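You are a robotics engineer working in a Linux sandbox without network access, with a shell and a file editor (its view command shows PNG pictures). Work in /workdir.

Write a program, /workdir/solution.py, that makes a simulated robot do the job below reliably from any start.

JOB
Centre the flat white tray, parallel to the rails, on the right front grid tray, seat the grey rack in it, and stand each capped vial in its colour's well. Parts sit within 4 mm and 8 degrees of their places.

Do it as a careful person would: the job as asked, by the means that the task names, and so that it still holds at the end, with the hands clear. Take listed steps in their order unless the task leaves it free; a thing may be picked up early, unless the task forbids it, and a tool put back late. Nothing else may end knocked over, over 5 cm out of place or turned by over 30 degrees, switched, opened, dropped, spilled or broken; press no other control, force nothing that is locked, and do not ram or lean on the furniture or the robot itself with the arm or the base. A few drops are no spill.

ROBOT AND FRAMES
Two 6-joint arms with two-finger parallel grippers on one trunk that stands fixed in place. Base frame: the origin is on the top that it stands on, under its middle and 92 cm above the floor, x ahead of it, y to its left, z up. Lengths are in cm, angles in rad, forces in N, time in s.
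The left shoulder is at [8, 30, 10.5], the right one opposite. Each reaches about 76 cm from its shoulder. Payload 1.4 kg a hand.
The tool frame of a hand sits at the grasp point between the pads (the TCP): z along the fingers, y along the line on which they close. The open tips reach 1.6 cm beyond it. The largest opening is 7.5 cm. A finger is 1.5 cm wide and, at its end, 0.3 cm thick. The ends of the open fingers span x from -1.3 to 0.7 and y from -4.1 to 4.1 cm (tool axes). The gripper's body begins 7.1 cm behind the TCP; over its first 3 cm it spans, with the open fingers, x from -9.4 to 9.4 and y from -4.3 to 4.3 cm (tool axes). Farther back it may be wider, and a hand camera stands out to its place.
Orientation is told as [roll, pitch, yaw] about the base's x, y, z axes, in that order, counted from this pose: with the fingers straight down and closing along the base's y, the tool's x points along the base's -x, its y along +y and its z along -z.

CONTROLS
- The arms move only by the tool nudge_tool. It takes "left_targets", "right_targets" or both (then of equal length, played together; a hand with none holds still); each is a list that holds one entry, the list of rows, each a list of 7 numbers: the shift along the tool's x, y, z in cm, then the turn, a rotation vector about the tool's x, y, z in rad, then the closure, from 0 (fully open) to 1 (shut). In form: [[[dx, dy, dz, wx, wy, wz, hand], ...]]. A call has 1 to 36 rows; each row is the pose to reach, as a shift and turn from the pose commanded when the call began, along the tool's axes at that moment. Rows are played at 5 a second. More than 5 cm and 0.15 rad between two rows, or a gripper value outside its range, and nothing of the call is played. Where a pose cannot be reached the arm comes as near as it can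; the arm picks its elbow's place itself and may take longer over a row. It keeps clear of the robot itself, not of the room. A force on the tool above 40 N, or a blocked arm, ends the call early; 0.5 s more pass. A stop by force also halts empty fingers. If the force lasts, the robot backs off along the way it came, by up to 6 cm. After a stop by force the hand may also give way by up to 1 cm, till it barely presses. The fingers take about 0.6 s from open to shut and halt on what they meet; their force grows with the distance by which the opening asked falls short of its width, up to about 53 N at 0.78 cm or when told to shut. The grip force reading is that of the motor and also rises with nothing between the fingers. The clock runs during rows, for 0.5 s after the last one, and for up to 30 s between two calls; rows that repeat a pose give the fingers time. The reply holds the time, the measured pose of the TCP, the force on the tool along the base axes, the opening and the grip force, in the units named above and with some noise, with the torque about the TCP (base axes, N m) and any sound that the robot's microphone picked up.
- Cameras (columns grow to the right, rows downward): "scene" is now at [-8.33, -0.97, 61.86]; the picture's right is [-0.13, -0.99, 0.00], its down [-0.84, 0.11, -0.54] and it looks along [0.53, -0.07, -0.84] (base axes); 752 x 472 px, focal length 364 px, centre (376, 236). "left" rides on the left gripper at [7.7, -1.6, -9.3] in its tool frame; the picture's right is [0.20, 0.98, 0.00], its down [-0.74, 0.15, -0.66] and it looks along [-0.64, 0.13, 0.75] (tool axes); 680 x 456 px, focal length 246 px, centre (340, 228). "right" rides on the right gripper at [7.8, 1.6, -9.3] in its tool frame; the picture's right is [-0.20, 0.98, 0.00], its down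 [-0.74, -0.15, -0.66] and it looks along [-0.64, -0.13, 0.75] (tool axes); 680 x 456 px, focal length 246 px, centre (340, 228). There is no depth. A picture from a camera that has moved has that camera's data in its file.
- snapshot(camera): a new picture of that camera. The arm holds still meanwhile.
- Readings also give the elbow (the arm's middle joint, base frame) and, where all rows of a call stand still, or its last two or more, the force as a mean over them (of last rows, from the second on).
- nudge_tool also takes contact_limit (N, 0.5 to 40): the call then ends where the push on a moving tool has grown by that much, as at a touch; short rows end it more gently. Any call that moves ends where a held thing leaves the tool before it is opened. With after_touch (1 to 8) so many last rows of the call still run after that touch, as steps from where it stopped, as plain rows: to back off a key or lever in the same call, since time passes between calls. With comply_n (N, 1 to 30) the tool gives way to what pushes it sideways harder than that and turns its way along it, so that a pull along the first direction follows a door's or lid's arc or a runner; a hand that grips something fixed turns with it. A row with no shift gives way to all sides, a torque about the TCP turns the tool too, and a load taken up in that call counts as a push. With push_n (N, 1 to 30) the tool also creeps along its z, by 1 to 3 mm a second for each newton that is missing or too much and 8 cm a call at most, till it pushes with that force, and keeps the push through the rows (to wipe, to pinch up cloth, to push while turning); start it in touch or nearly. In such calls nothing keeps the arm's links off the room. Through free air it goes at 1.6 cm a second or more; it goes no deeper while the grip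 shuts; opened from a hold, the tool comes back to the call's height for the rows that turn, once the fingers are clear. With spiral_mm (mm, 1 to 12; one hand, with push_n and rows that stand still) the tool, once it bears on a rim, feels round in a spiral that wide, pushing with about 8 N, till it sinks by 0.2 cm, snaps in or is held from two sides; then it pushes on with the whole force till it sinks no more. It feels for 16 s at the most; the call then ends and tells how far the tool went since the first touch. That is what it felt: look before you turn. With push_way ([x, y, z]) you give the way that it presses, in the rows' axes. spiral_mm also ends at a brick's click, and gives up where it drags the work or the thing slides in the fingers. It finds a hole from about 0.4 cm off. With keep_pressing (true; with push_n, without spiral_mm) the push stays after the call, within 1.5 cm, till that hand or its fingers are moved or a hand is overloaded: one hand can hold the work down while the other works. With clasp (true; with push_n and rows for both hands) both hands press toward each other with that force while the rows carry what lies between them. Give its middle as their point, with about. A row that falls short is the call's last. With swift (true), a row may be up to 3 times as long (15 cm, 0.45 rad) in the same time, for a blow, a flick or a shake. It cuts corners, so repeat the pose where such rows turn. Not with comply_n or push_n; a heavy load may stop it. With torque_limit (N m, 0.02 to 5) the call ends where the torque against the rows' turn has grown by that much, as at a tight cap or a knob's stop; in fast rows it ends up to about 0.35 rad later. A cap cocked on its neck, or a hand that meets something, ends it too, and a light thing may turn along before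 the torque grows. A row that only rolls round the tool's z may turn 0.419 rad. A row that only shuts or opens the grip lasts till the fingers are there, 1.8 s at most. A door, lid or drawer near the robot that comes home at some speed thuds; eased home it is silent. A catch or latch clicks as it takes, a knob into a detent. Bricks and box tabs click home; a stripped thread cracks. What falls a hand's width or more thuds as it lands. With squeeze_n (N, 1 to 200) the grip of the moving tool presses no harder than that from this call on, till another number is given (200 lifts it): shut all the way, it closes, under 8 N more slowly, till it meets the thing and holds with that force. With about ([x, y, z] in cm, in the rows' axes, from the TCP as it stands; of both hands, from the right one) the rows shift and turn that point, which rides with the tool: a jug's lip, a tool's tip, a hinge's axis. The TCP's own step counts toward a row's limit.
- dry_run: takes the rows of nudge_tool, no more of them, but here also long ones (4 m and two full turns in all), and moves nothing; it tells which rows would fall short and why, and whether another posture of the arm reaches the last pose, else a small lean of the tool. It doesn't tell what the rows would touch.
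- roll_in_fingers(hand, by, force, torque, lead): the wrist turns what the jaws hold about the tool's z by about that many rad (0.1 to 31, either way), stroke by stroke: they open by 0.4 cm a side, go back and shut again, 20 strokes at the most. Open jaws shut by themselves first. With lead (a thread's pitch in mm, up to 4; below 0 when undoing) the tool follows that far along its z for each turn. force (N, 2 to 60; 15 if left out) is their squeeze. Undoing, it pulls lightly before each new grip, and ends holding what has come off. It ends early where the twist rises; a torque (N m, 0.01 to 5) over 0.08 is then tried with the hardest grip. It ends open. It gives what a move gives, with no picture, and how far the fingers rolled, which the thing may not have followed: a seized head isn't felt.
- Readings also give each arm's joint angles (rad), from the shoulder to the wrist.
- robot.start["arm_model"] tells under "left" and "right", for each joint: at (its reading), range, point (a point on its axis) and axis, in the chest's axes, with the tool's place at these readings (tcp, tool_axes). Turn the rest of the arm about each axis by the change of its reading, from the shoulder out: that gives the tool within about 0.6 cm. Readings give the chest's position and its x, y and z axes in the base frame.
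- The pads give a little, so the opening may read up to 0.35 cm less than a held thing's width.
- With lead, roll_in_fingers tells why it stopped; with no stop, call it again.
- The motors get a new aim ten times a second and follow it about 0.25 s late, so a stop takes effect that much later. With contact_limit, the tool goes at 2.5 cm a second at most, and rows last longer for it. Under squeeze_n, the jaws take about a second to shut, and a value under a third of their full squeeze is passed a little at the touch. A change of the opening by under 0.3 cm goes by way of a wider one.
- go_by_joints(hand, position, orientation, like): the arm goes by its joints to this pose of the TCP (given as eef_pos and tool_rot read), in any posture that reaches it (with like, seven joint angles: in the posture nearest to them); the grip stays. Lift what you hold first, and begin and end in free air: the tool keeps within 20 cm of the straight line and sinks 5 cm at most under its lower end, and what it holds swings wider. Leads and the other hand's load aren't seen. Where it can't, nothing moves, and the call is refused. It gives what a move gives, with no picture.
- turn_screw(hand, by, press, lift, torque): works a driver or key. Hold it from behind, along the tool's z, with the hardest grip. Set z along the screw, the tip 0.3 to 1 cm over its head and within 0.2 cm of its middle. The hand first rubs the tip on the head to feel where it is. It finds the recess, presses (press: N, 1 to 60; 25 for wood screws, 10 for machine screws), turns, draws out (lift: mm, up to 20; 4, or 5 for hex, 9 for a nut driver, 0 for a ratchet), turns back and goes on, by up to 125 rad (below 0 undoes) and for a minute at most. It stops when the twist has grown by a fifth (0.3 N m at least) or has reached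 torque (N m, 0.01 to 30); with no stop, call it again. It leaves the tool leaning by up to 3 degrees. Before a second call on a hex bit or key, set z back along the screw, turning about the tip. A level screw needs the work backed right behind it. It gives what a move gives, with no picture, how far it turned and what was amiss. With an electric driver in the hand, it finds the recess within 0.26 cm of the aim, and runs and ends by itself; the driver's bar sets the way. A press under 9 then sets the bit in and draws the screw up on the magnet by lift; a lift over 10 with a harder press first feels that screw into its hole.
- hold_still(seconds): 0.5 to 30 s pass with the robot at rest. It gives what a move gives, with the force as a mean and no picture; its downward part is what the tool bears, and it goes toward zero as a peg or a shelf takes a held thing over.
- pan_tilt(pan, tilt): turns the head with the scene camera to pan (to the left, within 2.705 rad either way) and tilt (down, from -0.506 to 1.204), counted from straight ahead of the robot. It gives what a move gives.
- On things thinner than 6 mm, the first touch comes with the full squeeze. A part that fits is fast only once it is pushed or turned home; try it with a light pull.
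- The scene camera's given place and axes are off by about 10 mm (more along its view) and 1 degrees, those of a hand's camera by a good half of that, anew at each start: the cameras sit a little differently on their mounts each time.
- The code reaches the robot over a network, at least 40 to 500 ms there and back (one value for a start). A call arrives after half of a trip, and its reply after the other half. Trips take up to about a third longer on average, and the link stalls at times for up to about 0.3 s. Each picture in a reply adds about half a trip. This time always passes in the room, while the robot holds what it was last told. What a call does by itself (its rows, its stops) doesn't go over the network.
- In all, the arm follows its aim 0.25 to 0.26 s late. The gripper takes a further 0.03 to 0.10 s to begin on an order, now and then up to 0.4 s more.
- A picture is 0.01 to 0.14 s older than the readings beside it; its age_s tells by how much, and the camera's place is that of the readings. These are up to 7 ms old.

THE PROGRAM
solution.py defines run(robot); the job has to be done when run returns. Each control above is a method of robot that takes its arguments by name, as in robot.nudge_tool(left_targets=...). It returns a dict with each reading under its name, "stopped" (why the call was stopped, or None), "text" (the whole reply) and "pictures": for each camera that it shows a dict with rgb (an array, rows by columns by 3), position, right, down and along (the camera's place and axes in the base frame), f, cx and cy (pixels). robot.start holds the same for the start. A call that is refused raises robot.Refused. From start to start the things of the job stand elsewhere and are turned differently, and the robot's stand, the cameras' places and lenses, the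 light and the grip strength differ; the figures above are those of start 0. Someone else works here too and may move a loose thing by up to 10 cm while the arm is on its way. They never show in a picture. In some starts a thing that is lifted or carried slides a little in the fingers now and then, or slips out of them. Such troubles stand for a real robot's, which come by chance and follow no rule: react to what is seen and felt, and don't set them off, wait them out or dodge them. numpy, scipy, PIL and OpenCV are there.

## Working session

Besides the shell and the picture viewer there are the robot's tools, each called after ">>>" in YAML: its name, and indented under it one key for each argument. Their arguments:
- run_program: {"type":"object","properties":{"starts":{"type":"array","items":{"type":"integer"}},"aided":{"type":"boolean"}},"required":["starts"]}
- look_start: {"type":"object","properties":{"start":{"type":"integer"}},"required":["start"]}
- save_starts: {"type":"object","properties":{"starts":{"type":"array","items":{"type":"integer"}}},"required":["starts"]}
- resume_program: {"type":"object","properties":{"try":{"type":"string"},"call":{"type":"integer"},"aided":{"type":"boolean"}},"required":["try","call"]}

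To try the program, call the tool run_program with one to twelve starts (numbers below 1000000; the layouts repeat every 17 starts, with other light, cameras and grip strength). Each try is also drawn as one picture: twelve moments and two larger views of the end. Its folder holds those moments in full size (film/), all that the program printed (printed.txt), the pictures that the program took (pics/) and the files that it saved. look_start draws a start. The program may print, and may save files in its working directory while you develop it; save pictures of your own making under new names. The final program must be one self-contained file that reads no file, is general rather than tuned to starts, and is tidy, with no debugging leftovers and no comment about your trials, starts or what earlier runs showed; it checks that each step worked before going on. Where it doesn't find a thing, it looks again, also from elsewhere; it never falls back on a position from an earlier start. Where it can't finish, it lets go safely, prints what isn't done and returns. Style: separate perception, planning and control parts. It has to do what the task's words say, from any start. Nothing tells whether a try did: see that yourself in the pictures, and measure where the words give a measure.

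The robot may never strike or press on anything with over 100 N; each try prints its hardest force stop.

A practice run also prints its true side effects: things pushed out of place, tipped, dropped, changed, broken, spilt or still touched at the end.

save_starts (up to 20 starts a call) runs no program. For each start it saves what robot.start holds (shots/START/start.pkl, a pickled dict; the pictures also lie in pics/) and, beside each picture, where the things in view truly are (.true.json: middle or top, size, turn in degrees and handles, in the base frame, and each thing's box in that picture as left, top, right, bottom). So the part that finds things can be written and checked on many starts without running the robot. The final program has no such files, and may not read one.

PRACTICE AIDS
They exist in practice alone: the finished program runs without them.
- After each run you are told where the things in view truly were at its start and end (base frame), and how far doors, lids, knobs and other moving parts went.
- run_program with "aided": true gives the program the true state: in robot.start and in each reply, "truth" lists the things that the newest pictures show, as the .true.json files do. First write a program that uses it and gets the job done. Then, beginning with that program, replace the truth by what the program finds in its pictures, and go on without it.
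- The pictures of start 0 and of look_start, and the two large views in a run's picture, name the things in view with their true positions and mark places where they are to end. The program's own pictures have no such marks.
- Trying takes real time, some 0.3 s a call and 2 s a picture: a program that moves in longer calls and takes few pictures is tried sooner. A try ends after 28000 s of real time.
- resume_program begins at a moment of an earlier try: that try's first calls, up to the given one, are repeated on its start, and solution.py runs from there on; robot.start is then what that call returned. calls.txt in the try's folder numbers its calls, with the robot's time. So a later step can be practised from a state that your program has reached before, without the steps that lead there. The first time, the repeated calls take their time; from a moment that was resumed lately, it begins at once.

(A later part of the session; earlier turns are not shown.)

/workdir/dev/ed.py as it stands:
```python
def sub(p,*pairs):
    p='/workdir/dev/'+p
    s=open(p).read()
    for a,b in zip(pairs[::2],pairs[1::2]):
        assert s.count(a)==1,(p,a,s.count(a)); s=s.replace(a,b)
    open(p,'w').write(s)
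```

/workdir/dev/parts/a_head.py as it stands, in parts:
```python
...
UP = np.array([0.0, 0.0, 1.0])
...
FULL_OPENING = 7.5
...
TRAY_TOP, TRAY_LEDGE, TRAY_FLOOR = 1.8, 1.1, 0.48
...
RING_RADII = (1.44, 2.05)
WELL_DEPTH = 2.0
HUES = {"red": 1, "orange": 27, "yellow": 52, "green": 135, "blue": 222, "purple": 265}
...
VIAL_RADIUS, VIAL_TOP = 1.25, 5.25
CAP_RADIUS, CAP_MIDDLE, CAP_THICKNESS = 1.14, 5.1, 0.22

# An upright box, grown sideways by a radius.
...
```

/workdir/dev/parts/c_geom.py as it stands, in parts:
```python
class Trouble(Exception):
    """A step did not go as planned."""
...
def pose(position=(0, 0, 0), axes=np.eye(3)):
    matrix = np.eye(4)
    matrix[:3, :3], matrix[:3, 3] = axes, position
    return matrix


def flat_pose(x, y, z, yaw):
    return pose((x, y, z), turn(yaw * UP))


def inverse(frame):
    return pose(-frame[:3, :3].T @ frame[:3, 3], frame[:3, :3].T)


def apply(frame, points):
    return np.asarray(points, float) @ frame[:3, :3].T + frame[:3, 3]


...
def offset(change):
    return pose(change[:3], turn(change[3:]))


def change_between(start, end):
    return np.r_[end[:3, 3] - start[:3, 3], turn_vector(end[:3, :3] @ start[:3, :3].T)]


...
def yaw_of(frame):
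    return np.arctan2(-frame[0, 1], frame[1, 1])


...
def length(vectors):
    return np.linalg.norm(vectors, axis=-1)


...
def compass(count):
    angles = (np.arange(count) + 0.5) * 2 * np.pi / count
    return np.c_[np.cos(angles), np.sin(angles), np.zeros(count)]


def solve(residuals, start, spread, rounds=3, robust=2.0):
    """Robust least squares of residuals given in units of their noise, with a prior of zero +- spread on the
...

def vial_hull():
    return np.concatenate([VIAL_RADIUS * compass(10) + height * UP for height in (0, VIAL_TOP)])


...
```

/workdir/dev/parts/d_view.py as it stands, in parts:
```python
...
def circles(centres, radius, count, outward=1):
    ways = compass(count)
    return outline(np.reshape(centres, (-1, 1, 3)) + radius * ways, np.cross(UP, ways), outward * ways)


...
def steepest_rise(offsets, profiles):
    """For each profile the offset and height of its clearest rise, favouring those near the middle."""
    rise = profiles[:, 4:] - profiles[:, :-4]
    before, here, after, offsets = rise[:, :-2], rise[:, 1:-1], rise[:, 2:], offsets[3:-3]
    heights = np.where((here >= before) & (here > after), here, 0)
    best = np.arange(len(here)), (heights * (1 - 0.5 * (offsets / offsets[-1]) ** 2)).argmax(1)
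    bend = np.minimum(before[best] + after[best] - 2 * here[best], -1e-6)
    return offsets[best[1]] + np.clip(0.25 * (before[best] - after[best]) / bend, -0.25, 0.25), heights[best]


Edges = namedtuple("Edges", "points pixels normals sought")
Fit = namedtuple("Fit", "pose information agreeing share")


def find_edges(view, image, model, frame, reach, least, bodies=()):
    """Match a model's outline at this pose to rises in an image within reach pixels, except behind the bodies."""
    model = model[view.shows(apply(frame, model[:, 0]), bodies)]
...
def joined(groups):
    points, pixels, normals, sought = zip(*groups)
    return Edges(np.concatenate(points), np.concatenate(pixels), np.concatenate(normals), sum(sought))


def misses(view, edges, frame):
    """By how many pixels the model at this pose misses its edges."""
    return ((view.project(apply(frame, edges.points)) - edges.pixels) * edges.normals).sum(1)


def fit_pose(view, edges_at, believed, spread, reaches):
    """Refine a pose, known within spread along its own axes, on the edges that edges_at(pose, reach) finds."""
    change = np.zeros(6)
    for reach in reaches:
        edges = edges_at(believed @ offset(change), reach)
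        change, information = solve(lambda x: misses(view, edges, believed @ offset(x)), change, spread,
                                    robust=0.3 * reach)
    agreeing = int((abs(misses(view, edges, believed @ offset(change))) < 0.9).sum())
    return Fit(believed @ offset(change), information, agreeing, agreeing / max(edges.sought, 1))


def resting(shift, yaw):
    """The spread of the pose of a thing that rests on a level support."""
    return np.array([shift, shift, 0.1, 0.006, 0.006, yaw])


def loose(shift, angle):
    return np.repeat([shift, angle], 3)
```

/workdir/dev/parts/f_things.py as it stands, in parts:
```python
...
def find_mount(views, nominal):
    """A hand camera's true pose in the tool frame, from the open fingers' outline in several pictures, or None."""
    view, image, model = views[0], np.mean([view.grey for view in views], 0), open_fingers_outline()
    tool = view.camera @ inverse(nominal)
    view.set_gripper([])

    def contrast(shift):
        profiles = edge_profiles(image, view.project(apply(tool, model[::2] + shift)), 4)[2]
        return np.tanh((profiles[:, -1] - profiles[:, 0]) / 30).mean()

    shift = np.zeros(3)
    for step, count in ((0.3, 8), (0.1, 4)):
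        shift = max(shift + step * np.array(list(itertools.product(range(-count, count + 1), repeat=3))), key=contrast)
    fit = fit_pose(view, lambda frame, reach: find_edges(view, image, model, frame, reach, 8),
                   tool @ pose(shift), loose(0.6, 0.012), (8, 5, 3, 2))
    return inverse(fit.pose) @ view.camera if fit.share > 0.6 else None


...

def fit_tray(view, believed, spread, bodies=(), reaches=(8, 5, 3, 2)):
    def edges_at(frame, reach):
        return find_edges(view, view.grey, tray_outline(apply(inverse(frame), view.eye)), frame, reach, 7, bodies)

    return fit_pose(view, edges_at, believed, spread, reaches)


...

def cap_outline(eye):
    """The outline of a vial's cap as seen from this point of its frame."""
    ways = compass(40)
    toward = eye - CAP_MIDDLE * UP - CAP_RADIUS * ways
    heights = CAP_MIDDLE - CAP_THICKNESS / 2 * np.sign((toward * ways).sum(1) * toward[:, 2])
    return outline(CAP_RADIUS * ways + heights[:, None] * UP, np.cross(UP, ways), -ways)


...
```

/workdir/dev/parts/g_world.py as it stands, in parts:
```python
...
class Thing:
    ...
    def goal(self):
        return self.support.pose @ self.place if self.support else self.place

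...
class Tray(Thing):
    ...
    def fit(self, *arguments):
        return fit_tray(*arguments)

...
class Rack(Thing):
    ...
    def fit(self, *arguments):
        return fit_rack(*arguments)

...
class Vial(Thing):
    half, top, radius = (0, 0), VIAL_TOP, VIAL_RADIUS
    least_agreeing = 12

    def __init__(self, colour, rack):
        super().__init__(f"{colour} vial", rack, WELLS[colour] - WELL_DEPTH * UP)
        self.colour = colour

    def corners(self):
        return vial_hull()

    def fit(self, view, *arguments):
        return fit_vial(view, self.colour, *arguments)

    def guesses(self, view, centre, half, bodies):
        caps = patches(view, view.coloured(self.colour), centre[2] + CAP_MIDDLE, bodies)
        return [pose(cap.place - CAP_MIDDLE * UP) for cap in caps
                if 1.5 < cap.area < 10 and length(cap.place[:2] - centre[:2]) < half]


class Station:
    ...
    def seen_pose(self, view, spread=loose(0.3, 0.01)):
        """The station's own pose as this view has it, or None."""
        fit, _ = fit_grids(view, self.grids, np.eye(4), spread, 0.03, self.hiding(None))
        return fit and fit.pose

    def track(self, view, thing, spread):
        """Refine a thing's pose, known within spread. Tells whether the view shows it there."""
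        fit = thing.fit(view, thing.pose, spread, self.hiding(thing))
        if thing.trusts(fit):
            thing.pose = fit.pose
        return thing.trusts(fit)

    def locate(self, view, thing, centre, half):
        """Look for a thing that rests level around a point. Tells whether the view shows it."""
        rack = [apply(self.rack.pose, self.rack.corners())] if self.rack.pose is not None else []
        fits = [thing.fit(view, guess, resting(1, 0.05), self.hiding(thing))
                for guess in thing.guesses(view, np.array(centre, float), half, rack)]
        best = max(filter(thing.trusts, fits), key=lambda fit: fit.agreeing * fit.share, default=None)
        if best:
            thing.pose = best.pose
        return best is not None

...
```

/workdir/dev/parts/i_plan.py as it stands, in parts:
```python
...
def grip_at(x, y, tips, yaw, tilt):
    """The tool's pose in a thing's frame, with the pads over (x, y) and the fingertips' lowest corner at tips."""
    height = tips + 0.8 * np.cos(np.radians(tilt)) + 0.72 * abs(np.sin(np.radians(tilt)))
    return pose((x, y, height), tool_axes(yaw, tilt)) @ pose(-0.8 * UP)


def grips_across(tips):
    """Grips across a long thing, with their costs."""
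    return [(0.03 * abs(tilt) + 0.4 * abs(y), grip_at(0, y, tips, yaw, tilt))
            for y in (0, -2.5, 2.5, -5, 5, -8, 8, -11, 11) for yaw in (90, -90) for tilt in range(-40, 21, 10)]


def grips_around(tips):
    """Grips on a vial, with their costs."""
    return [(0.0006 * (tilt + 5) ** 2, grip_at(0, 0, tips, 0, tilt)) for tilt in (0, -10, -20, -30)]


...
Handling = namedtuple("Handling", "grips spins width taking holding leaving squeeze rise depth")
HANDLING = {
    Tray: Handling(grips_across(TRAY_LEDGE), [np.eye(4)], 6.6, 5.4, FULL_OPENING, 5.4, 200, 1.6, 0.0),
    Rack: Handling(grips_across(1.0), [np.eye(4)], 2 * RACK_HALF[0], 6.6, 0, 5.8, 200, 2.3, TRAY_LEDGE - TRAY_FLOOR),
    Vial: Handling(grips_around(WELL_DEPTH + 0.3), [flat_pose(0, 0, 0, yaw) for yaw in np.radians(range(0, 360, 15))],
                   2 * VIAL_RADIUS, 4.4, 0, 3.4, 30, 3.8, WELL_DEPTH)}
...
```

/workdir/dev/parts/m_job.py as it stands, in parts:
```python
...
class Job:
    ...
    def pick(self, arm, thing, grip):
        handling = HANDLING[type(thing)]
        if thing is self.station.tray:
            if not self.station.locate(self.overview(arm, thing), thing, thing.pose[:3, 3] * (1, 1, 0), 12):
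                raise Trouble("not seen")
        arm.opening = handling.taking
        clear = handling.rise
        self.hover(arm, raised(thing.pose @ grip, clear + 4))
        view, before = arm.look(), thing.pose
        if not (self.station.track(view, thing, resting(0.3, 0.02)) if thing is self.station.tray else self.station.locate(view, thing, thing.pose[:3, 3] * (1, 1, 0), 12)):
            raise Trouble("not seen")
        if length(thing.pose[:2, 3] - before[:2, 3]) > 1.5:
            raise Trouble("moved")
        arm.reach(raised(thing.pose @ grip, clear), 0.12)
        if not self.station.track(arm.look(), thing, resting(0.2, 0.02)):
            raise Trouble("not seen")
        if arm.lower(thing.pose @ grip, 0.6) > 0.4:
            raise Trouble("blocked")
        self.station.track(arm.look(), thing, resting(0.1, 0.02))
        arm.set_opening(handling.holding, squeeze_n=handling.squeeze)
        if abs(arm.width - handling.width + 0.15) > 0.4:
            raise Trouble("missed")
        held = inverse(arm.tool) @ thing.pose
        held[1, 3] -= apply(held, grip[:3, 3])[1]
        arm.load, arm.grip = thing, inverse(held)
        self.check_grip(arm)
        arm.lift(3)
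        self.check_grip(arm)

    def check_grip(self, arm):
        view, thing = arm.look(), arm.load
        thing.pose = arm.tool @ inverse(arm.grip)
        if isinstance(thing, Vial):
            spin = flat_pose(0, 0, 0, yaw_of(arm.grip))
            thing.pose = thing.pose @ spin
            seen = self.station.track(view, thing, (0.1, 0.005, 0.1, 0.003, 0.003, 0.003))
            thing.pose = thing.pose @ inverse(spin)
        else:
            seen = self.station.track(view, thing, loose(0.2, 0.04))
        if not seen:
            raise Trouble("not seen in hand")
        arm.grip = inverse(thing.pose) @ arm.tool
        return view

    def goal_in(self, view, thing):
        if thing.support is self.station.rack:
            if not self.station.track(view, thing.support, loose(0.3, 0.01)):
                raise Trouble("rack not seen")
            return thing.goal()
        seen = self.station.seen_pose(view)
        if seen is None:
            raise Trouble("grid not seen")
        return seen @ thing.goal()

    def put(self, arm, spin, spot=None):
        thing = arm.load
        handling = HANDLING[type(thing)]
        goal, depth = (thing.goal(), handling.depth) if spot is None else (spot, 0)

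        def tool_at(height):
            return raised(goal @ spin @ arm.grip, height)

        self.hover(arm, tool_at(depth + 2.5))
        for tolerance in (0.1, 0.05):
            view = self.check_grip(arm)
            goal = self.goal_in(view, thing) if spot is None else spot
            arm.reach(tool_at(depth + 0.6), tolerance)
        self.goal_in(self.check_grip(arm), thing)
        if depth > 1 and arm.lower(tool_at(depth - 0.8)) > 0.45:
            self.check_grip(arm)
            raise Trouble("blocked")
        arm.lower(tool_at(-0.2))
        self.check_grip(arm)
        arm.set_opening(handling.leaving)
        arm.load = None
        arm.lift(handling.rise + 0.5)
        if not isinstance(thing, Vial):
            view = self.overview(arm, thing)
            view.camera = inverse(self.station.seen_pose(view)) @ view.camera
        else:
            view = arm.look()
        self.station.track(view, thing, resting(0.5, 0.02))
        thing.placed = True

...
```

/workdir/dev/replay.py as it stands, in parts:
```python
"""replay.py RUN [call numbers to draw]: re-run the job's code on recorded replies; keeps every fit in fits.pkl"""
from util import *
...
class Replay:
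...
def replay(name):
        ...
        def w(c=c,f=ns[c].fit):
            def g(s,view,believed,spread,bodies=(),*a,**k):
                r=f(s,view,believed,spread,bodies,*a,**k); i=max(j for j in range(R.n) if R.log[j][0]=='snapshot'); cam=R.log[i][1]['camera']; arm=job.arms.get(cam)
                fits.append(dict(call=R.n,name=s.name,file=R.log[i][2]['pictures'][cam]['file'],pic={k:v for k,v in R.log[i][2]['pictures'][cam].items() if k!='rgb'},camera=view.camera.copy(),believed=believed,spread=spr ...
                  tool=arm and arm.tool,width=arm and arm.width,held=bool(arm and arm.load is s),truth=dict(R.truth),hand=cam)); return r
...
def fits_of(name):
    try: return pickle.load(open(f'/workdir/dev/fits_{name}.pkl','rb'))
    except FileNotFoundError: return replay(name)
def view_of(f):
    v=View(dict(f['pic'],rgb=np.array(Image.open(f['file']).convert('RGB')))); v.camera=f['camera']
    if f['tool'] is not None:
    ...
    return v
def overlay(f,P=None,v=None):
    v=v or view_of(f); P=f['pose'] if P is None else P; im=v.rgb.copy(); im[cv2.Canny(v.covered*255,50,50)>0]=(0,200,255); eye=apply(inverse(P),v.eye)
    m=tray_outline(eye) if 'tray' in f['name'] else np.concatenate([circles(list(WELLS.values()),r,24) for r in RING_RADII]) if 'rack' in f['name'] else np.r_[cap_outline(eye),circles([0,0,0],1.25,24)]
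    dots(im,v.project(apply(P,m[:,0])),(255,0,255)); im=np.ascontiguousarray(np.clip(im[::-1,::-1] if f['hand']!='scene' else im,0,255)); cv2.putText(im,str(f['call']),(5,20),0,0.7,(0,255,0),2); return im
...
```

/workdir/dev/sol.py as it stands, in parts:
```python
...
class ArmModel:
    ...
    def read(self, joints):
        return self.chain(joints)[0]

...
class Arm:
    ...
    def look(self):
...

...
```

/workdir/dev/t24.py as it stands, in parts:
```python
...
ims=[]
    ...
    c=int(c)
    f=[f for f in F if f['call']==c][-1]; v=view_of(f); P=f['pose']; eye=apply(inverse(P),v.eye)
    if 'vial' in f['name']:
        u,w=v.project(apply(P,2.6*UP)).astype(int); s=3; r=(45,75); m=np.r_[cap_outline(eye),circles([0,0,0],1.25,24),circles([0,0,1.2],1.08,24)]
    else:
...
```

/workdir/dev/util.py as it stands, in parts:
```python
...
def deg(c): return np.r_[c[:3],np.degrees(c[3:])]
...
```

View /workdir/pics/a.png

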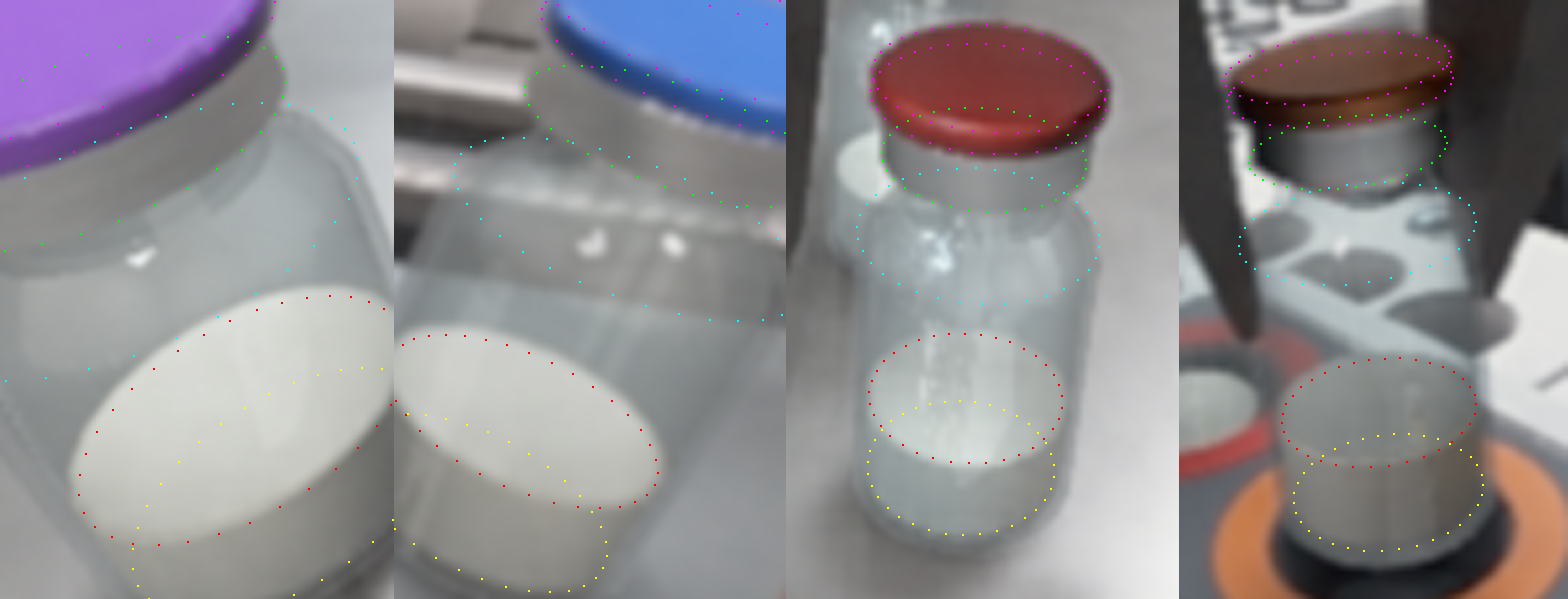

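```bash
cd /workdir/dev; python - <<'E'
from ed import sub
sub('parts/a_head.py',"WELL_DEPTH = 2.0","WELL_DEPTH = 1.6",
"""CAP_RADIUS, CAP_MIDDLE, CAP_THICKNESS = 1.14, 5.1, 0.22
""","""CAP_MIDDLE = 5.1

# The opaque pieces of a vial: its coloured cap, the crimp below that, and the pale cake at its bottom.
Drum = namedtuple("Drum", "radius low high")
CAP, CRIMP, CAKE = Drum(1.14, 4.99, 5.21), Drum(1.03, 4.3, 4.99), Drum(1.11, 0.14, 1.24)
""")
sub('parts/c_geom.py','''def vial_hull():
    return np.concatenate([VIAL_RADIUS * compass(10) + height * UP for height in (0, VIAL_TOP)])
''','''def cylinder(radius, low, high):
    return np.concatenate([radius * compass(10) + height * UP for height in (low, high)])
''')
sub('parts/g_world.py',"vial_hull()","cylinder(VIAL_RADIUS, 0, VIAL_TOP)","    least_agreeing = 12\n","    least_agreeing = 25\n")
sub('parts/d_view.py',
'''    """For each profile the offset and height of its clearest rise, favouring those near the middle."""
    rise = profiles[:, 4:] - profiles[:, :-4]
''','''    """For each profile the offset and height of its clearest rise, favouring those near the middle. In colour, a
    change of any kind counts as a rise."""
    rise = profiles[:, 4:] - profiles[:, :-4]
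    rise = rise if rise.ndim == 2 else length(rise)
''',
'''    """Refine a pose, known within spread along its own axes, on the edges that edges_at(pose, reach) finds."""
    change = np.zeros(6)
    for reach in reaches:
        edges = edges_at(believed @ offset(change), reach)
        change, information = solve(lambda x: misses(view, edges, believed @ offset(x)), change, spread,
                                    robust=0.3 * reach)
    agreeing = int((abs(misses(view, edges, believed @ offset(change))) < 0.9).sum())
    return Fit(believed @ offset(change), information, agreeing, agreeing / max(edges.sought, 1))
''','''    """Refine a belief on the edges that edges_at(pose, reach) finds."""
    def frame(x):
        return belief.pose @ belief.about @ offset(x) @ inverse(belief.about)

    change = np.zeros(6)
    for reach in reaches:
        edges = edges_at(frame(change), reach)
        change, information = solve(lambda x: misses(view, edges, frame(x)), change, belief.spread, robust=0.3 * reach)
    agreeing = int((abs(misses(view, edges, frame(change))) < 0.9).sum())
    return Fit(frame(change), information, agreeing, agreeing / max(edges.sought, 1))
''',"def fit_pose(view, edges_at, believed, spread, reaches):","def fit_pose(view, edges_at, belief, reaches):",
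'''Fit = namedtuple("Fit", "pose information agreeing share")
''','''Fit = namedtuple("Fit", "pose information agreeing share")

# A pose, and by how much it may be shifted along and turned about the axes of a frame that rides on it.
Belief = namedtuple("Belief", "pose spread about", defaults=[np.eye(4)])
''')
s=open('parts/f_things.py').read()
a=s.index("def cap_outline"); b=s.index("Patch = ")
s=s[:a]+'''def rims(drum, eye, count):
    """Of a drum's two rims as seen from a point: what shows of them, and the part of that on its silhouette."""
    ways = np.tile(compass(count), (2, 1))
    both = circles([drum.low * UP, drum.high * UP], drum.radius, count, -1)
    side_shows = ((eye - both[:, 0]) * ways).sum(1) > 0
    face_shows = np.repeat([eye[2] < drum.low, eye[2] > drum.high], count)
    return both[side_shows | face_shows], both[side_shows != face_shows]


def fit_vial(view, colour, belief, bodies=(), reaches=(7, 4, 2.5, 2)):
    """Fit a vial, first by its cap's colour and then by all its rims."""
    tint, tones = view.tint(colour), 16 * np.sqrt(view.rgb + 10)

    def edges_at(frame, reach):
        eye = apply(inverse(frame), view.eye)
        groups = [find_edges(view, tint, rims(CAP, eye, 40)[1], frame, reach, 6, bodies)]
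        if reach < 5:
            head, crimp = apply(frame, cylinder(CAP.radius, CRIMP.low, CAP.high)), rims(CRIMP, eye, 28)[0]
            groups += [find_edges(view, tones, crimp[crimp[:, 0, 2] < CRIMP.high], frame, reach, 7, bodies),
                       find_edges(view, tones, rims(CAKE, eye, 28)[0], frame, reach, 7, [head, *bodies])]
        return joined(groups)

    return fit_pose(view, edges_at, belief, reaches)


'''+s[b:]
s=s.replace("believed, spread","belief").replace("tool @ pose(shift), loose(0.6, 0.012), (8","Belief(tool @ pose(shift), loose(0.6, 0.012)), (8")
open('parts/f_things.py','w').write(s)
sub('parts/g_world.py','''    def track(self, view, thing, spread):''','''    def track(self, view, thing, *doubt):''',
"thing.fit(view, thing.pose, spread, self","thing.fit(view, Belief(thing.pose, *doubt), self",
"thing.fit(view, guess, resting(1, 0.05), self","thing.fit(view, Belief(guess, resting(1, 0.05)), self")
sub('parts/m_job.py','''        if isinstance(thing, Vial):
            spin = flat_pose(0, 0, 0, yaw_of(arm.grip))
            thing.pose = thing.pose @ spin
            seen = self.station.track(view, thing, (0.1, 0.005, 0.1, 0.003, 0.003, 0.003))
            thing.pose = thing.pose @ inverse(spin)
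        else:
            seen = self.station.track(view, thing, loose(0.2, 0.04))
        if not seen:
            raise Trouble("not seen in hand")
''','''        self.station.track(view, thing, {Vial: (0.05, 0.01, 0.05, 0.003, 0.01, 0.003), Rack: loose(0.2, 0.04), Tray: (0.003, 0.02, 0.003, 0.02, 0.02, 0.01)}[type(thing)], arm.grip @ pose(UP))
''',"for tolerance in (0.1, 0.05):","for tolerance in (0.15, 0.07 if depth > 1 else 0.12):",
'''            view.camera = inverse(self.station.seen_pose(view)) @ view.camera
        else:
            view = arm.look()
''','''            seen = self.station.seen_pose(view)
            if seen is not None:
                view.camera = inverse(seen) @ view.camera
            self.station.locate(view, thing, thing.goal()[:3, 3], 2)
        else:
            view = arm.look()
''',
"self.station.track(view, thing, resting(0.3, 0.02)) if thing","self.station.track(view, thing, steady) if thing",
"self.station.track(arm.look(), thing, resting(0.2, 0.02))","self.station.track(arm.look(), thing, steady)",
"self.station.track(arm.look(), thing, resting(0.1, 0.02))","self.station.track(arm.look(), thing, steady)",
"        clear = handling.rise\n","        clear = handling.rise\n        steady = resting(0.2, 0.02) * (1, 0.01 if thing is self.station.tray else 1, 1, 1, 1, 1)\n")
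sub('parts/i_plan.py','''def grips_across(tips):''','''def grips_across(places, tips):''',
'''grip_at(0, y, tips, yaw, tilt))
            for y in''','''grip_at(x, y, tips, yaw, tilt)) for x in places
            for y in''',
"Handling(grips_across(TRAY_LEDGE), [np.eye(4)], 6.6, 5.4, FULL_OPENING, 5.4, 200, 1.6, 0.0)","Handling(grips_across((-3.675, 3.675), 0.6), [np.eye(4)], 2.05, 4.2, 0, 3.6, 200, 2.1, 0.0)",
"grips_across(1.0)","grips_across((0,), 1.0)","grips_around(WELL_DEPTH + 0.3)","grips_around(WELL_DEPTH + 0.45)")
sub('replay.py',"def g(s,view,believed,spread,bodies=(),*a,**k):","def g(s,view,belief,bodies=(),*a,**k):","r=f(s,view,believed,spread,bodies,*a,**k)","r=f(s,view,belief,bodies,*a,**k)","believed=believed,spread=spread,","belief=tuple(belief),",
"np.r_[cap_outline(eye),circles([0,0,0],1.25,24)]","np.concatenate([rims(d,eye,24)[0] for d in (CAP,CAKE)])")
sub('t24.py',"np.r_[cap_outline(eye),circles([0,0,0],1.25,24),circles([0,0,1.2],1.08,24)]","np.concatenate([rims(d,eye,24)[0] for d in (CAP,CAKE)])","==c][-1]","==c][0]")
E
bash build.sh dev; cat > t23.py <<'E'
from replay import *
for f in fits_of(sys.argv[1]):
    n=f['name']
    if 'vial' not in n: continue
    v=view_of(f); b=Belief(f['believed'],f['spread']) if 'believed' in f else Belief(*f['belief'])
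    r=fit_vial(v,n.split()[0],b,f['bodies']); t=f['truth'][n.split()[0]]
    print(f['call'],n[:3],f['held'],deg(change_between(np.eye(4),r.pose))[:5],r.agreeing,round(r.share,2),'was',f['pose'][:3,3],round(f['share'],2))
E
python t23.py 012_start7 | tr -s ' ' | tail -24; cat t22.py
```

```text
164 ora True [ 0.06 6.87 7.79 -0.2 0.07] 57 0.74 was [0.05 6.85 7.8 ] 0.76
171 ora True [ 0.03 6.94 6.42 0.43 -0.35] 53 0.69 was [0.06 7. 6.4 ] 0.8
178 ora True [ 0.04 6.91 6.15 0.14 -0.2 ] 51 0.66 was [0.05 6.93 6.14] 0.76
181 ora True [ 0.21 6.96 4.04 0.24 -0.55] 32 0.89 was [0.22 6.97 4.04] 0.72
184 ora False [ 0.19 7.01 4.01 0.36 -0.3 ] 45 0.83 was [0.24 7.09 3.96] 0.85
187 yel False [-31. 9.97 -0.14 -0. -0.02] 77 0.82 was [-31.03 9.96 -0.13] 0.93
189 yel False [-30.97 9.97 -0.15 0.01 -0. ] 81 0.84 was [-30.98 9.98 -0.15] 0.85
191 yel False [-31.01 9.92 -0.09 0.09 -0.18] 71 0.74 was [-30.94 9.99 -0.08] 0.62
193 yel True [-31.04 9.87 -0.05 0.03 -0.21] 65 0.8 was [-30.93 9.99 -0.06] 0.56
195 yel True [-31.04 9.71 2.74 -0.17 -0.16] 63 0.79 was [-30.95 9.8 2.72] 0.59
197 yel True [-0.02 2.23 8.35 0.07 -0.39] 57 0.7 was [0.04 2.33 8.34] 0.52
200 yel True [ 0.07 2.4 6.29 0.43 -0.3 ] 58 0.71 was [0.13 2.5 6.27] 0.59
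207 yel True [ 0.01 2.29 6.25 0.18 -0.06] 54 0.66 was [0.08 2.4 6.23] 0.56
210 yel True [ 0.24 2.52 4.01 0.24 -0.77] 29 0.71 was [0.28 2.58 4.01] 0.56
213 yel False [ 0.25 2.63 3.96 0.36 -0.52] 45 0.83 was [0.29 2.68 3.94] 0.8
220 gre False [-33.2 29.06 -0.18 -0.02 -0.05] 70 0.74 was [-33.29 29.05 -0.14] 0.75
223 gre False [-33.09 29.17 -0.12 0.08 0.11] 77 0.82 was [-33.11 29.15 -0.11] 0.82
225 gre False [-33.01 29.11 -0.04 0.09 -0.11] 73 0.78 was [-33.07 29.12 -0.02] 0.72
227 gre True [-33.17 29.32 -0.05 0.04 -0.08] 59 0.77 was [-33.2 29.3 -0.04] 0.56
229 gre True [-33.13 29.32 3.09 -0.04 -0.06] 62 0.81 was [-33.17 29.3 3.11] 0.6
232 gre True [ 0.28 -1.96 8.36 0.07 -0.25] 51 0.66 was [ 0.28 -1.95 8.36] 0.12
236 gre True [ 0.02 -2.1 8.08 0.23 -0.32] 55 0.71 was [ 0.02 -2.11 8.09] 0.32
240 gre True [ 0.04 -2.08 8.17 0.2 -0.06] 54 0.7 was [ 0.04 -2.07 8.18] 0.32
244 gre True [ 0.05 -2.07 7.92 0.16 -0.21] 57 0.74 was [ 0.06 -2.07 7.94] 0.4
from util import *
rng=np.random.default_rng(int(sys.argv[1]))
def desc(T):
    yaw=yaw_of(T); R=FINGERS_DOWN@turn(-yaw*UP)@T[:3,:3]; return '%d/%d'%(round(np.degrees(yaw)),round(np.degrees(turn_vector(R)[1])))
for i in (0,3,5,6,10,14):
  o=[]
  for k in range(7):
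    T=truth(i); st=start(i); g=pose(tpose(T['central'])[:3,3]); S=Station(); M={}
    for h in('right',): M[h]=ArmModel(st['arm_model'][h],st['chest position']); M[h].robot=inverse(g); M[h].errors[6:12]=rng.normal(0,1,6)*[.015,.015,.025,.055,.04,.055]; M[h].errors[3:6]=rng.normal(0,.012,3)+(0,-.012,0)
    th=S.tray; th.pose=inverse(g)@tpose(T['flat'])
    p=next(iter(plan_transfers(M,HANDLING[type(th)],th.pose,[bench_up_to(0)],th.goal(),[bench_up_to(0)])),None)
    o.append('RELAY' if p is None else 'y%.0f %s'%(p.grip[1,3],desc(th.pose@p.grip)))
  print(i,*o,sep=' | ',flush=True)
```

```bash
cd /workdir/dev; sed -i "s/'y%.0f %s'%(p.grip\[1,3\]/'x%.0f y%.0f %s'%(p.grip[0,3],p.grip[1,3]/" t22.py; python t22.py 1
```

```text
0 | x-4 y0 90/0 | x-4 y-0 90/-10 | x-4 y0 90/0 | x-4 y0 90/0 | x-4 y0 90/0 | x-4 y0 90/0 | x-4 y0 90/0
3 | x-4 y-0 90/-10 | x-4 y-0 90/-10 | x-4 y-0 90/-10 | x-4 y-0 90/-10 | x-4 y-0 -90/10 | x-4 y-0 90/-10 | x-4 y-0 90/-10
5 | x-4 y0 90/0 | x-4 y0 90/0 | x-4 y0 90/0 | x-4 y0 90/0 | x-4 y0 90/0 | x-4 y0 90/0 | x-4 y0 90/0
6 | x-4 y0 -90/-20 | x-4 y0 -90/-20 | x-4 y0 -90/-20 | x-4 y0 -90/-20 | x-4 y0 -90/-20 | x-4 y0 -90/-20 | x-4 y0 -90/-20
10 | x-4 y-1 90/-40 | x-4 y-0 90/-30 | x-4 y-0 90/-30 | x-4 y-0 90/-30 | x-4 y-0 90/-30 | x-4 y-0 90/-30 | x-4 y-0 90/-30
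14 | x-4 y0 -90/0 | x-4 y0 -90/0 | x-4 y0 90/0 | x-4 y0 -90/0 | x-4 y0 -90/0 | x-4 y0 -90/0 | x-4 y0 90/0
```

>>> run_program:
  starts: [4,6,10,14,8,1]
  aided: true

```text
start 4: the program ran to its end; ended at 927 s after 342 calls; force stops 0; side effects: none; picture: runs/013_start4/film.png
truly, at the start (base frame, cm): flat white tray middle [46.3, -32.0, 0.9], turned -90.0 degrees; grey sample rack middle [21.9, -24.0, 1.2], turned -87.0 degrees; green-capped vial middle [13.6, 17.7, 2.6], turned 117.0 degrees; red-capped vial middle [21.3, 27.3, 2.6], turned -74.0 degrees; purple-capped vial middle [25.2, 19.2, 2.6], turned -129.0 degrees; yellow-capped vial middle [16.3, 3.2, 2.6], turned 160.0 degrees; blue-capped vial middle [15.1, -5.0, 2.6], turned -89.0 degrees; orange-capped vial middle [25.6, 2.2, 2.6], turned -136.0 degrees; left grid tray middle [46.6, 19.6, 1.4], turned -90.0 degrees; lane stop peg middle [37.0, 45.5, 0.8], slid to 0.0 (shut 0.0, open 2.5); main switch middle [25.2, -52.5, 7.1], turned to 60.0 degrees (shut 0.0, open 60.0); glass vial middle [64.3, 38.1, 1.9], turned -151.0 degrees; glass vial middle [64.3, 41.3, 1.9], turned 172.0 degrees; central grid tray middle [46.6, -2.6, 1.4], turned -90.0 degrees; glass vial middle [67.9, 38.1, 1.9], turned 71.0 degrees; infeed switch middle [17.8, -52.5, 7.1], turned to 0.0 degrees (shut 0.0, open 60.0)
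truly, at the end (base frame, cm): flat white tray middle [46.6, -2.4, 3.7], turned -90.0 degrees; grey sample rack middle [46.5, -2.4, 4.5], turned -90.0 degrees; green-capped vial middle [46.4, -4.7, 6.7], turned 162.0 degrees; red-capped vial middle [46.4, 8.8, 6.7], turned 30.0 degrees; purple-capped vial middle [46.4, -13.6, 6.7], turned -114.0 degrees; yellow-capped vial middle [46.4, -0.2, 6.7], turned 160.0 degrees; blue-capped vial middle [46.4, -9.2, 6.7], turned -44.0 degrees; orange-capped vial middle [46.5, 4.4, 6.7], turned -91.0 degrees; outfeed switch middle [17.8, -61.0, 7.1], turned to 0.0 degrees (shut 0.0, open 60.0); infeed switch middle [17.8, -52.5, 7.1], turned to 0.0 degrees (shut 0.0, open 60.0); turntable switch middle [17.8, -69.4, 7.1], turned to 0.0 degrees (shut 0.0, open 60.0); fill button middle [25.2, -61.0, 6.8], slid to -0.0 (shut 0.0, open 0.4); main switch middle [25.2, -52.5, 7.1], turned to 60.0 degrees (shut 0.0, open 60.0); glass vial middle [6.0, -62.0, 2.4], turned -102.0 degrees; reset button middle [25.2, -69.4, 6.8], slid to -0.0 (shut 0.0, open 0.4); glass vial middle [4.0, -68.0, 2.4], turned -65.0 degrees
truly, parts that move: lane stop peg slides from 0 (shut) to 25 (open) mm: 0 at the start, 0 to 0 on the way, 0 at the end; main switch turns from 0 (shut) to 60 (open) degrees: 60 at the start, 60 to 60 on the way, 60 at the end; infeed switch turns from 0 (shut) to 60 (open) degrees: 0 at the start, 0 to 0 on the way, 0 at the end; fill button slides from 0 (shut) to 4 (open) mm: -0 at the start, -0 to -0 on the way, -0 at the end; outfeed switch turns from 0 (shut) to 60 (open) degrees: 0 at the start, 0 to 0 on the way, 0 at the end; turntable switch turns from 0 (shut) to 60 (open) degrees: 0 at the start, 0 to 0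 on the way, 0 at the end; reset button slides from 0 (shut) to 4 (open) mm: -0 at the start, -0 to -0 on the way, -0 at the end; light switch turns from 0 (shut) to 60 (open) degrees: 60 at the start, 60 to 60 on the way, 60 at the end
yellow vial blocked
blue vial blocked
purple vial blocked
purple vial blocked

start 6: the program ran to its end; ended at 22 s after 8 calls; force stops 1, the hardest at 42 N; side effects: none; picture: runs/013_start6/film.png
truly, at the start (base frame, cm): flat white tray middle [46.3, -62.0, 0.9], turned -90.0 degrees; grey sample rack middle [17.7, -47.5, 1.2], turned -73.0 degrees; green-capped vial middle [12.3, -12.2, 2.6], turned 36.0 degrees; red-capped vial middle [26.7, -9.3, 2.6], turned -112.0 degrees; purple-capped vial middle [24.2, -15.1, 2.6], turned -61.0 degrees; yellow-capped vial middle [14.0, -24.9, 2.6], turned -178.0 degrees; blue-capped vial middle [24.5, -20.9, 2.6], turned -94.0 degrees; orange-capped vial middle [18.9, -23.9, 2.6], turned -83.0 degrees; central grid tray middle [46.6, -32.6, 1.4], turned -90.0 degrees; lane stop peg middle [37.0, 15.5, 0.8], slid to 0.0 (shut 0.0, open 2.5); left grid tray middle [46.6, -10.4, 1.4], turned -90.0 degrees; glass vial middle [64.3, 14.6, 1.9], turned 135.0 degrees; glass vial middle [64.3, 11.3, 1.9], turned 172.0 degrees; glass vial middle [67.9, 14.6, 1.9], turned -3.0 degrees; glass vial middle [64.3, 8.1, 1.9], turned -151.0 degrees; glass vial middle [67.9, 11.3, 1.9], turned 34.0 degrees
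truly, at the end (base frame, cm): flat white tray middle [46.3, -62.0, 0.9], turned -90.0 degrees; grey sample rack middle [17.7, -47.5, 1.2], turned -73.0 degrees; green-capped vial middle [12.3, -12.2, 2.6], turned 36.0 degrees; red-capped vial middle [26.7, -9.3, 2.6], turned -112.0 degrees; purple-capped vial middle [24.2, -15.1, 2.6], turned -61.0 degrees; yellow-capped vial middle [14.0, -24.9, 2.6], turned -178.0 degrees; blue-capped vial middle [24.5, -20.9, 2.6], turned -94.0 degrees; orange-capped vial middle [18.9, -23.9, 2.6], turned -83.0 degrees; infeed switch middle [17.8, -82.5, 7.1], turned to 0.0 degrees (shut 0.0, open 60.0); rubber stopper middle [4.4, -79.1, 0.9], turned -90.0 degrees; main switch middle [25.2, -82.5, 7.1], turned to 60.0 degrees (shut 0.0, open 60.0); rubber stopper middle [1.6, -79.1, 0.9], turned -90.0 degrees; rubber stopper middle [5.2, -81.7, 0.9], turned -90.0 degrees; steel dish middle [3.0, -81.0, 0.9], turned -90.0 degrees; rubber stopper middle [0.8, -81.7, 0.9], turned -90.0 degrees; rubber stopper middle [3.0, -83.3, 0.9], turned -90.0 degrees
truly, parts that move: lane stop peg slides from 0 (shut) to 25 (open) mm: 0 at the start, 0 to 0 on the way, 0 at the end; infeed switch turns from 0 (shut) to 60 (open) degrees: 0 at the start, 0 to 0 on the way, 0 at the end; main switch turns from 0 (shut) to 60 (open) degrees: 60 at the start, 60 to 60 on the way, 60 at the end
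Traceback (most recent call last):
  File "solution.py", line 1381, in run
    try: _run(robot)
         ~~~~^^^^^^^
  File "solution.py", line 1327, in run
    Job(robot).do()
    ~~~~~~~~~~~~~^^
  File "solution.py", line 1304, in do
    self.calibrate(arm)
    ~~~~~~~~~~~~~~^^^^^
  File "solution.py", line 1188, in calibrate
    self.travel(arm, joints, settling=True)
    ~~~~~~~~~~~^^^^^^^^^^^^^^^^^^^^^^^^^^^^
  File "solution.py", line 1158, in travel
    arm.follow(route(arm.model, arm.joints, joints, points, self.solids(arm.load)), settling)
    ~~~~~~~~~~^^^^^^^^^^^^^^^^^^^^^^^^^^^^^^^^^^^^^^^^^^^^^^^^^^^^^^^^^^^^^^^^^^^^^^^^^^^^^^^
  File "solution.py", line 1092, in follow
    self.play(aims + [aims[-1], end])
    ~~~~~~~~~^^^^^^^^^^^^^^^^^^^^^^^^
  File "solution.py", line 1078, in play
    raise Trouble(f"the {self.hand} arm was stopped: {reply['stopped']}")
<run_path>.Trouble: the left arm was stopped: stopped in row 17 (left hand): the force on the tool passed its limit at 42 N (the readings are from after the stop); the commanded pose is now the measured one

start 10: the program ran to its end; ended at 743 s after 286 calls; force stops 0; side effects: none; picture: runs/013_start10/film.png
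truly, at the start (base frame, cm): flat white tray middle [46.3, -22.0, 0.9], turned -90.0 degrees; grey sample rack middle [14.6, -1.1, 1.2], turned -86.0 degrees; red-capped vial middle [15.0, 18.2, 2.6], turned 124.0 degrees; purple-capped vial middle [24.9, 28.4, 2.6], turned -82.0 degrees; yellow-capped vial middle [23.1, 21.8, 2.6], turned -67.0 degrees; blue-capped vial middle [24.4, 3.7, 2.6], turned -67.0 degrees; orange-capped vial middle [24.5, 9.8, 2.6], turned -85.0 degrees; left grid tray middle [46.6, 29.6, 1.4], turned -90.0 degrees; central grid tray middle [46.6, 7.4, 1.4], turned -90.0 degrees; infeed switch middle [17.8, -42.5, 7.1], turned to 0.0 degrees (shut 0.0, open 60.0); fill button middle [25.2, -51.0, 6.8], slid to -0.0 (shut 0.0, open 0.4); lane stop peg middle [37.0, 55.5, 0.8], slid to 0.0 (shut 0.0, open 2.5); outfeed switch middle [17.8, -51.0, 7.1], turned to 0.0 degrees (shut 0.0, open 60.0); glass vial middle [64.3, 48.1, 1.9], turned -151.0 degrees; reset button middle [25.2, -59.4, 6.8], slid to -0.0 (shut 0.0, open 0.4); glass vial middle [64.3, 51.3, 1.9], turned 172.0 degrees
truly, at the end (base frame, cm): flat white tray middle [46.9, 7.5, 3.7], turned -90.0 degrees; grey sample rack middle [47.0, 7.6, 4.5], turned -90.0 degrees; green-capped vial middle [18.7, 41.4, 2.6], turned -85.0 degrees; red-capped vial middle [46.9, 18.9, 6.7], turned -100.0 degrees; purple-capped vial middle [47.1, -3.7, 6.7], turned -172.0 degrees; yellow-capped vial middle [47.0, 9.9, 6.7], turned -21.0 degrees; blue-capped vial middle [47.1, 0.8, 6.7], turned -127.0 degrees; orange-capped vial middle [47.0, 14.4, 6.7], turned -160.0 degrees; turntable switch middle [17.8, -59.4, 7.1], turned to 0.0 degrees (shut 0.0, open 60.0); outfeed switch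 middle [17.8, -51.0, 7.1], turned to 0.0 degrees (shut 0.0, open 60.0); light switch middle [17.8, -67.9, 7.1], turned to 60.0 degrees (shut 0.0, open 60.0); reset button middle [25.2, -59.4, 6.8], slid to -0.0 (shut 0.0, open 0.4); emergency stop button middle [25.2, -67.9, 8.8], slid to 0.0 (shut 0.0, open 0.8); fill button middle [25.2, -51.0, 6.8], slid to -0.0 (shut 0.0, open 0.4); infeed switch middle [17.8, -42.5, 7.1], turned to 0.0 degrees (shut 0.0, open 60.0); glass vial middle [6.0, -64.0, 2.4], turned -28.0 degrees
truly, parts that move: infeed switch turns from 0 (shut) to 60 (open) degrees: 0 at the start, 0 to 0 on the way, 0 at the end; fill button slides from 0 (shut) to 4 (open) mm: -0 at the start, -0 to -0 on the way, -0 at the end; lane stop peg slides from 0 (shut) to 25 (open) mm: 0 at the start, 0 to 0 on the way, 0 at the end; outfeed switch turns from 0 (shut) to 60 (open) degrees: 0 at the start, 0 to 0 on the way, 0 at the end; reset button slides from 0 (shut) to 4 (open) mm: -0 at the start, -0 to -0 on the way, -0 at the end; turntable switch turns from 0 (shut) to 60 (open) degrees: 0 at the start, 0 to 0 on the way, 0 at the end; light switch turns from 0 (shut) to 60 (open) degrees: 60 at the start, 60 to 60 on the way, 60 at the end; emergency stop button slides from 0 (shut) to 8 (open) mm: 0 at the start, 0 to 0 on the way, 0 at the end
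green vial not seen
green vial not seen
green vial not seen
green vial not seen

start 14: the program ran to its end; ended at 582 s after 258 calls; force stops 0; side effects: none; picture: runs/013_start14/film.png
truly, at the start (base frame, cm): flat white tray middle [46.3, -47.0, 0.9], turned -90.0 degrees; grey sample rack middle [21.5, -35.1, 1.2], turned -105.0 degrees; green-capped vial middle [22.9, 19.6, 2.6], turned 10.0 degrees; red-capped vial middle [10.1, -4.8, 2.6], turned -91.0 degrees; purple-capped vial middle [24.7, 6.5, 2.6], turned -57.0 degrees; yellow-capped vial middle [22.6, 1.6, 2.6], turned -59.0 degrees; blue-capped vial middle [18.0, -5.5, 2.6], turned -106.0 degrees; orange-capped vial middle [26.3, -18.0, 2.6], turned -84.0 degrees; lane stop peg middle [37.0, 30.5, 0.8], slid to 0.0 (shut 0.0, open 2.5); central grid tray middle [46.6, -17.6, 1.4], turned -90.0 degrees; glass vial middle [64.3, 29.6, 1.9], turned 135.0 degrees; glass vial middle [64.3, 26.3, 1.9], turned 172.0 degrees; glass vial middle [64.3, 23.1, 1.9], turned -151.0 degrees; left grid tray middle [46.6, 4.6, 1.4], turned -90.0 degrees; glass vial middle [67.9, 29.6, 1.9], turned -3.0 degrees; glass vial middle [67.9, 26.3, 1.9], turned 34.0 degrees
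truly, at the end (base frame, cm): flat white tray middle [46.7, -17.5, 3.7], turned -90.0 degrees; grey sample rack middle [46.5, -17.5, 4.5], turned -90.0 degrees; green-capped vial middle [46.6, -19.8, 6.7], turned 26.0 degrees; red-capped vial middle [46.5, -6.2, 6.7], turned -121.0 degrees; purple-capped vial middle [46.5, -28.7, 6.7], turned 50.0 degrees; yellow-capped vial middle [46.5, -15.3, 6.7], turned -13.0 degrees; blue-capped vial middle [46.6, -24.2, 6.7], turned -166.0 degrees; orange-capped vial middle [46.5, -10.8, 6.7], turned -69.0 degrees; infeed switch middle [17.8, -67.5, 7.1], turned to 0.0 degrees (shut 0.0, open 60.0); main switch middle [25.2, -67.5, 7.1], turned to 60.0 degrees (shut 0.0, open 60.0); rubber stopper middle [4.4, -64.1, 0.9], turned -90.0 degrees; outfeed switch middle [17.8, -76.0, 7.1], turned to 0.0 degrees (shut 0.0, open 60.0); rubber stopper middle [5.2, -66.7, 0.9], turned -90.0 degrees; steel dish middle [3.0, -66.0, 0.9], turned -90.0 degrees; rubber stopper middle [1.6, -64.1, 0.9], turned -90.0 degrees; rubber stopper middle [3.0, -68.3, 0.9], turned -90.0 degrees
truly, parts that move: lane stop peg slides from 0 (shut) to 25 (open) mm: 0 at the start, 0 to 0 on the way, 0 at the end; main switch turns from 0 (shut) to 60 (open) degrees: 60 at the start, 60 to 60 on the way, 60 at the end; infeed switch turns from 0 (shut) to 60 (open) degrees: 0 at the start, 0 to 0 on the way, 0 at the end; outfeed switch turns from 0 (shut) to 60 (open) degrees: 0 at the start, 0 to 0 on the way, 0 at the end

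start 8: the program ran to its end; ended at 648 s after 274 calls; force stops 0; side effects: none; picture: runs/013_start8/film.png
truly, at the start (base frame, cm): flat white tray middle [46.3, -42.0, 0.9], turned -90.0 degrees; grey sample rack middle [22.4, -32.5, 1.2], turned -102.0 degrees; green-capped vial middle [8.9, 11.0, 2.6], turned -72.0 degrees; red-capped vial middle [26.0, 7.4, 2.6], turned -110.0 degrees; purple-capped vial middle [25.3, 17.8, 2.6], turned -94.0 degrees; yellow-capped vial middle [16.2, -4.6, 2.6], turned -70.0 degrees; blue-capped vial middle [22.9, -5.3, 2.6], turned -89.0 degrees; orange-capped vial middle [22.7, -11.3, 2.6], turned -55.0 degrees; lane stop peg middle [37.0, 35.5, 0.8], slid to 0.0 (shut 0.0, open 2.5); central grid tray middle [46.6, -12.6, 1.4], turned -90.0 degrees; left grid tray middle [46.6, 9.6, 1.4], turned -90.0 degrees; glass vial middle [64.3, 28.1, 1.9], turned -151.0 degrees; glass vial middle [64.3, 31.3, 1.9], turned 172.0 degrees; glass vial middle [64.3, 34.6, 1.9], turned 135.0 degrees; glass vial middle [67.9, 28.1, 1.9], turned 71.0 degrees; glass vial middle [67.9, 31.3, 1.9], turned 34.0 degrees
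truly, at the end (base frame, cm): flat white tray middle [46.6, -12.8, 3.7], turned -90.0 degrees; grey sample rack middle [46.7, -12.9, 4.5], turned -90.0 degrees; green-capped vial middle [46.6, -15.2, 6.7], turned -86.0 degrees; red-capped vial middle [46.7, -1.6, 6.7], turned -170.0 degrees; purple-capped vial middle [46.6, -24.2, 6.7], turned -80.0 degrees; yellow-capped vial middle [46.6, -10.7, 6.7], turned -25.0 degrees; blue-capped vial middle [46.6, -19.7, 6.7], turned -14.0 degrees; orange-capped vial middle [46.7, -6.2, 6.7], turned 19.0 degrees; infeed switch middle [17.8, -62.5, 7.1], turned to 0.0 degrees (shut 0.0, open 60.0); outfeed switch middle [17.8, -71.0, 7.1], turned to 0.0 degrees (shut 0.0, open 60.0); main switch middle [25.2, -62.5, 7.1], turned to 60.0 degrees (shut 0.0, open 60.0); rubber stopper middle [5.2, -61.7, 0.9], turned -90.0 degrees; fill button middle [25.2, -71.0, 6.8], slid to -0.0 (shut 0.0, open 0.4); rubber stopper middle [4.4, -59.1, 0.9], turned -90.0 degrees; rubber stopper middle [3.0, -63.3, 0.9], turned -90.0 degrees; steel dish middle [3.0, -61.0, 0.9], turned -90.0 degrees
truly, parts that move: lane stop peg slides from 0 (shut) to 25 (open) mm: 0 at the start, 0 to 0 on the way, 0 at the end; main switch turns from 0 (shut) to 60 (open) degrees: 60 at the start, 60 to 60 on the way, 60 at the end; infeed switch turns from 0 (shut) to 60 (open) degrees: 0 at the start, 0 to 0 on the way, 0 at the end; fill button slides from 0 (shut) to 4 (open) mm: -0 at the start, -0 to -0 on the way, -0 at the end; outfeed switch turns from 0 (shut) to 60 (open) degrees: 0 at the start, 0 to 0 on the way, 0 at the end; turntable switch turns from 0 (shut) to 60 (open) degrees: 0 at the start, 0 to 0 on the way, 0 at the end

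start 1: the program ran to its end; ended at 257 s after 90 calls; force stops 0; side effects: flat tray is still touched; picture: runs/013_start1/film.png
truly, at the start (base frame, cm): flat white tray middle [41.3, -52.0, 0.9], turned -90.0 degrees; grey sample rack middle [20.1, -45.3, 1.2], turned -95.0 degrees; green-capped vial middle [18.2, 10.2, 2.6], turned -67.0 degrees; red-capped vial middle [22.1, 2.3, 2.6], turned -93.0 degrees; purple-capped vial middle [18.8, -3.0, 2.6], turned -55.0 degrees; yellow-capped vial middle [14.5, -8.0, 2.6], turned -104.0 degrees; blue-capped vial middle [19.3, -20.5, 2.6], turned -104.0 degrees; orange-capped vial middle [20.4, -14.0, 2.6], turned 133.0 degrees; central grid tray middle [41.6, -22.6, 1.4], turned -90.0 degrees; lane stop peg middle [32.0, 25.5, 0.8], slid to 0.0 (shut 0.0, open 2.5); glass vial middle [59.3, 24.6, 1.9], turned 135.0 degrees; glass vial middle [59.3, 21.3, 1.9], turned 172.0 degrees; glass vial middle [59.3, 18.1, 1.9], turned -151.0 degrees; glass vial middle [62.9, 24.6, 1.9], turned -3.0 degrees; glass vial middle [62.9, 21.3, 1.9], turned 34.0 degrees; glass vial middle [62.9, 18.1, 1.9], turned 71.0 degrees
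truly, at the end (base frame, cm): flat white tray middle [41.5, -22.6, 8.0], turned -89.0 degrees; grey sample rack middle [20.1, -45.3, 1.2], turned -95.0 degrees; green-capped vial middle [18.2, 10.2, 2.6], turned -67.0 degrees; red-capped vial middle [22.1, 2.3, 2.6], turned -93.0 degrees; purple-capped vial middle [18.8, -3.0, 2.6], turned -55.0 degrees; yellow-capped vial middle [14.5, -8.0, 2.6], turned -104.0 degrees; blue-capped vial middle [19.3, -20.5, 2.6], turned -104.0 degrees; orange-capped vial middle [20.4, -14.0, 2.6], turned 133.0 degrees; central grid tray middle [41.6, -22.6, 1.4], turned -90.0 degrees; left grid tray middle [41.6, -0.4, 1.4], turned -90.0 degrees; side grid tray middle [66.6, -27.9, -0.3], turned -90.0 degrees; lane stop peg middle [32.0, 25.5, 0.8], slid to 0.0 (shut 0.0, open 2.5); glass vial middle [59.3, 18.1, 1.9], turned -151.0 degrees; glass vial middle [62.9, 18.1, 1.9], turned 71.0 degrees
truly, parts that move: lane stop peg slides from 0 (shut) to 25 (open) mm: 0 at the start, 0 to 0 on the way, 0 at the end; infeed switch turns from 0 (shut) to 60 (open) degrees: 0 at the start, 0 to 0 on the way, 0 at the end; main switch turns from 0 (shut) to 60 (open) degrees: 60 at the start, 60 to 60 on the way, 60 at the end; outfeed switch turns from 0 (shut) to 60 (open) degrees: 0 at the start, 0 to 0 on the way, 0 at the end; fill button slides from 0 (shut) to 4 (open) mm: -0 at the start, -0 to -0 on the way, -0 at the end
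white tray blocked
white tray grid not seen
white tray grid not seen
white tray grid not seen
```

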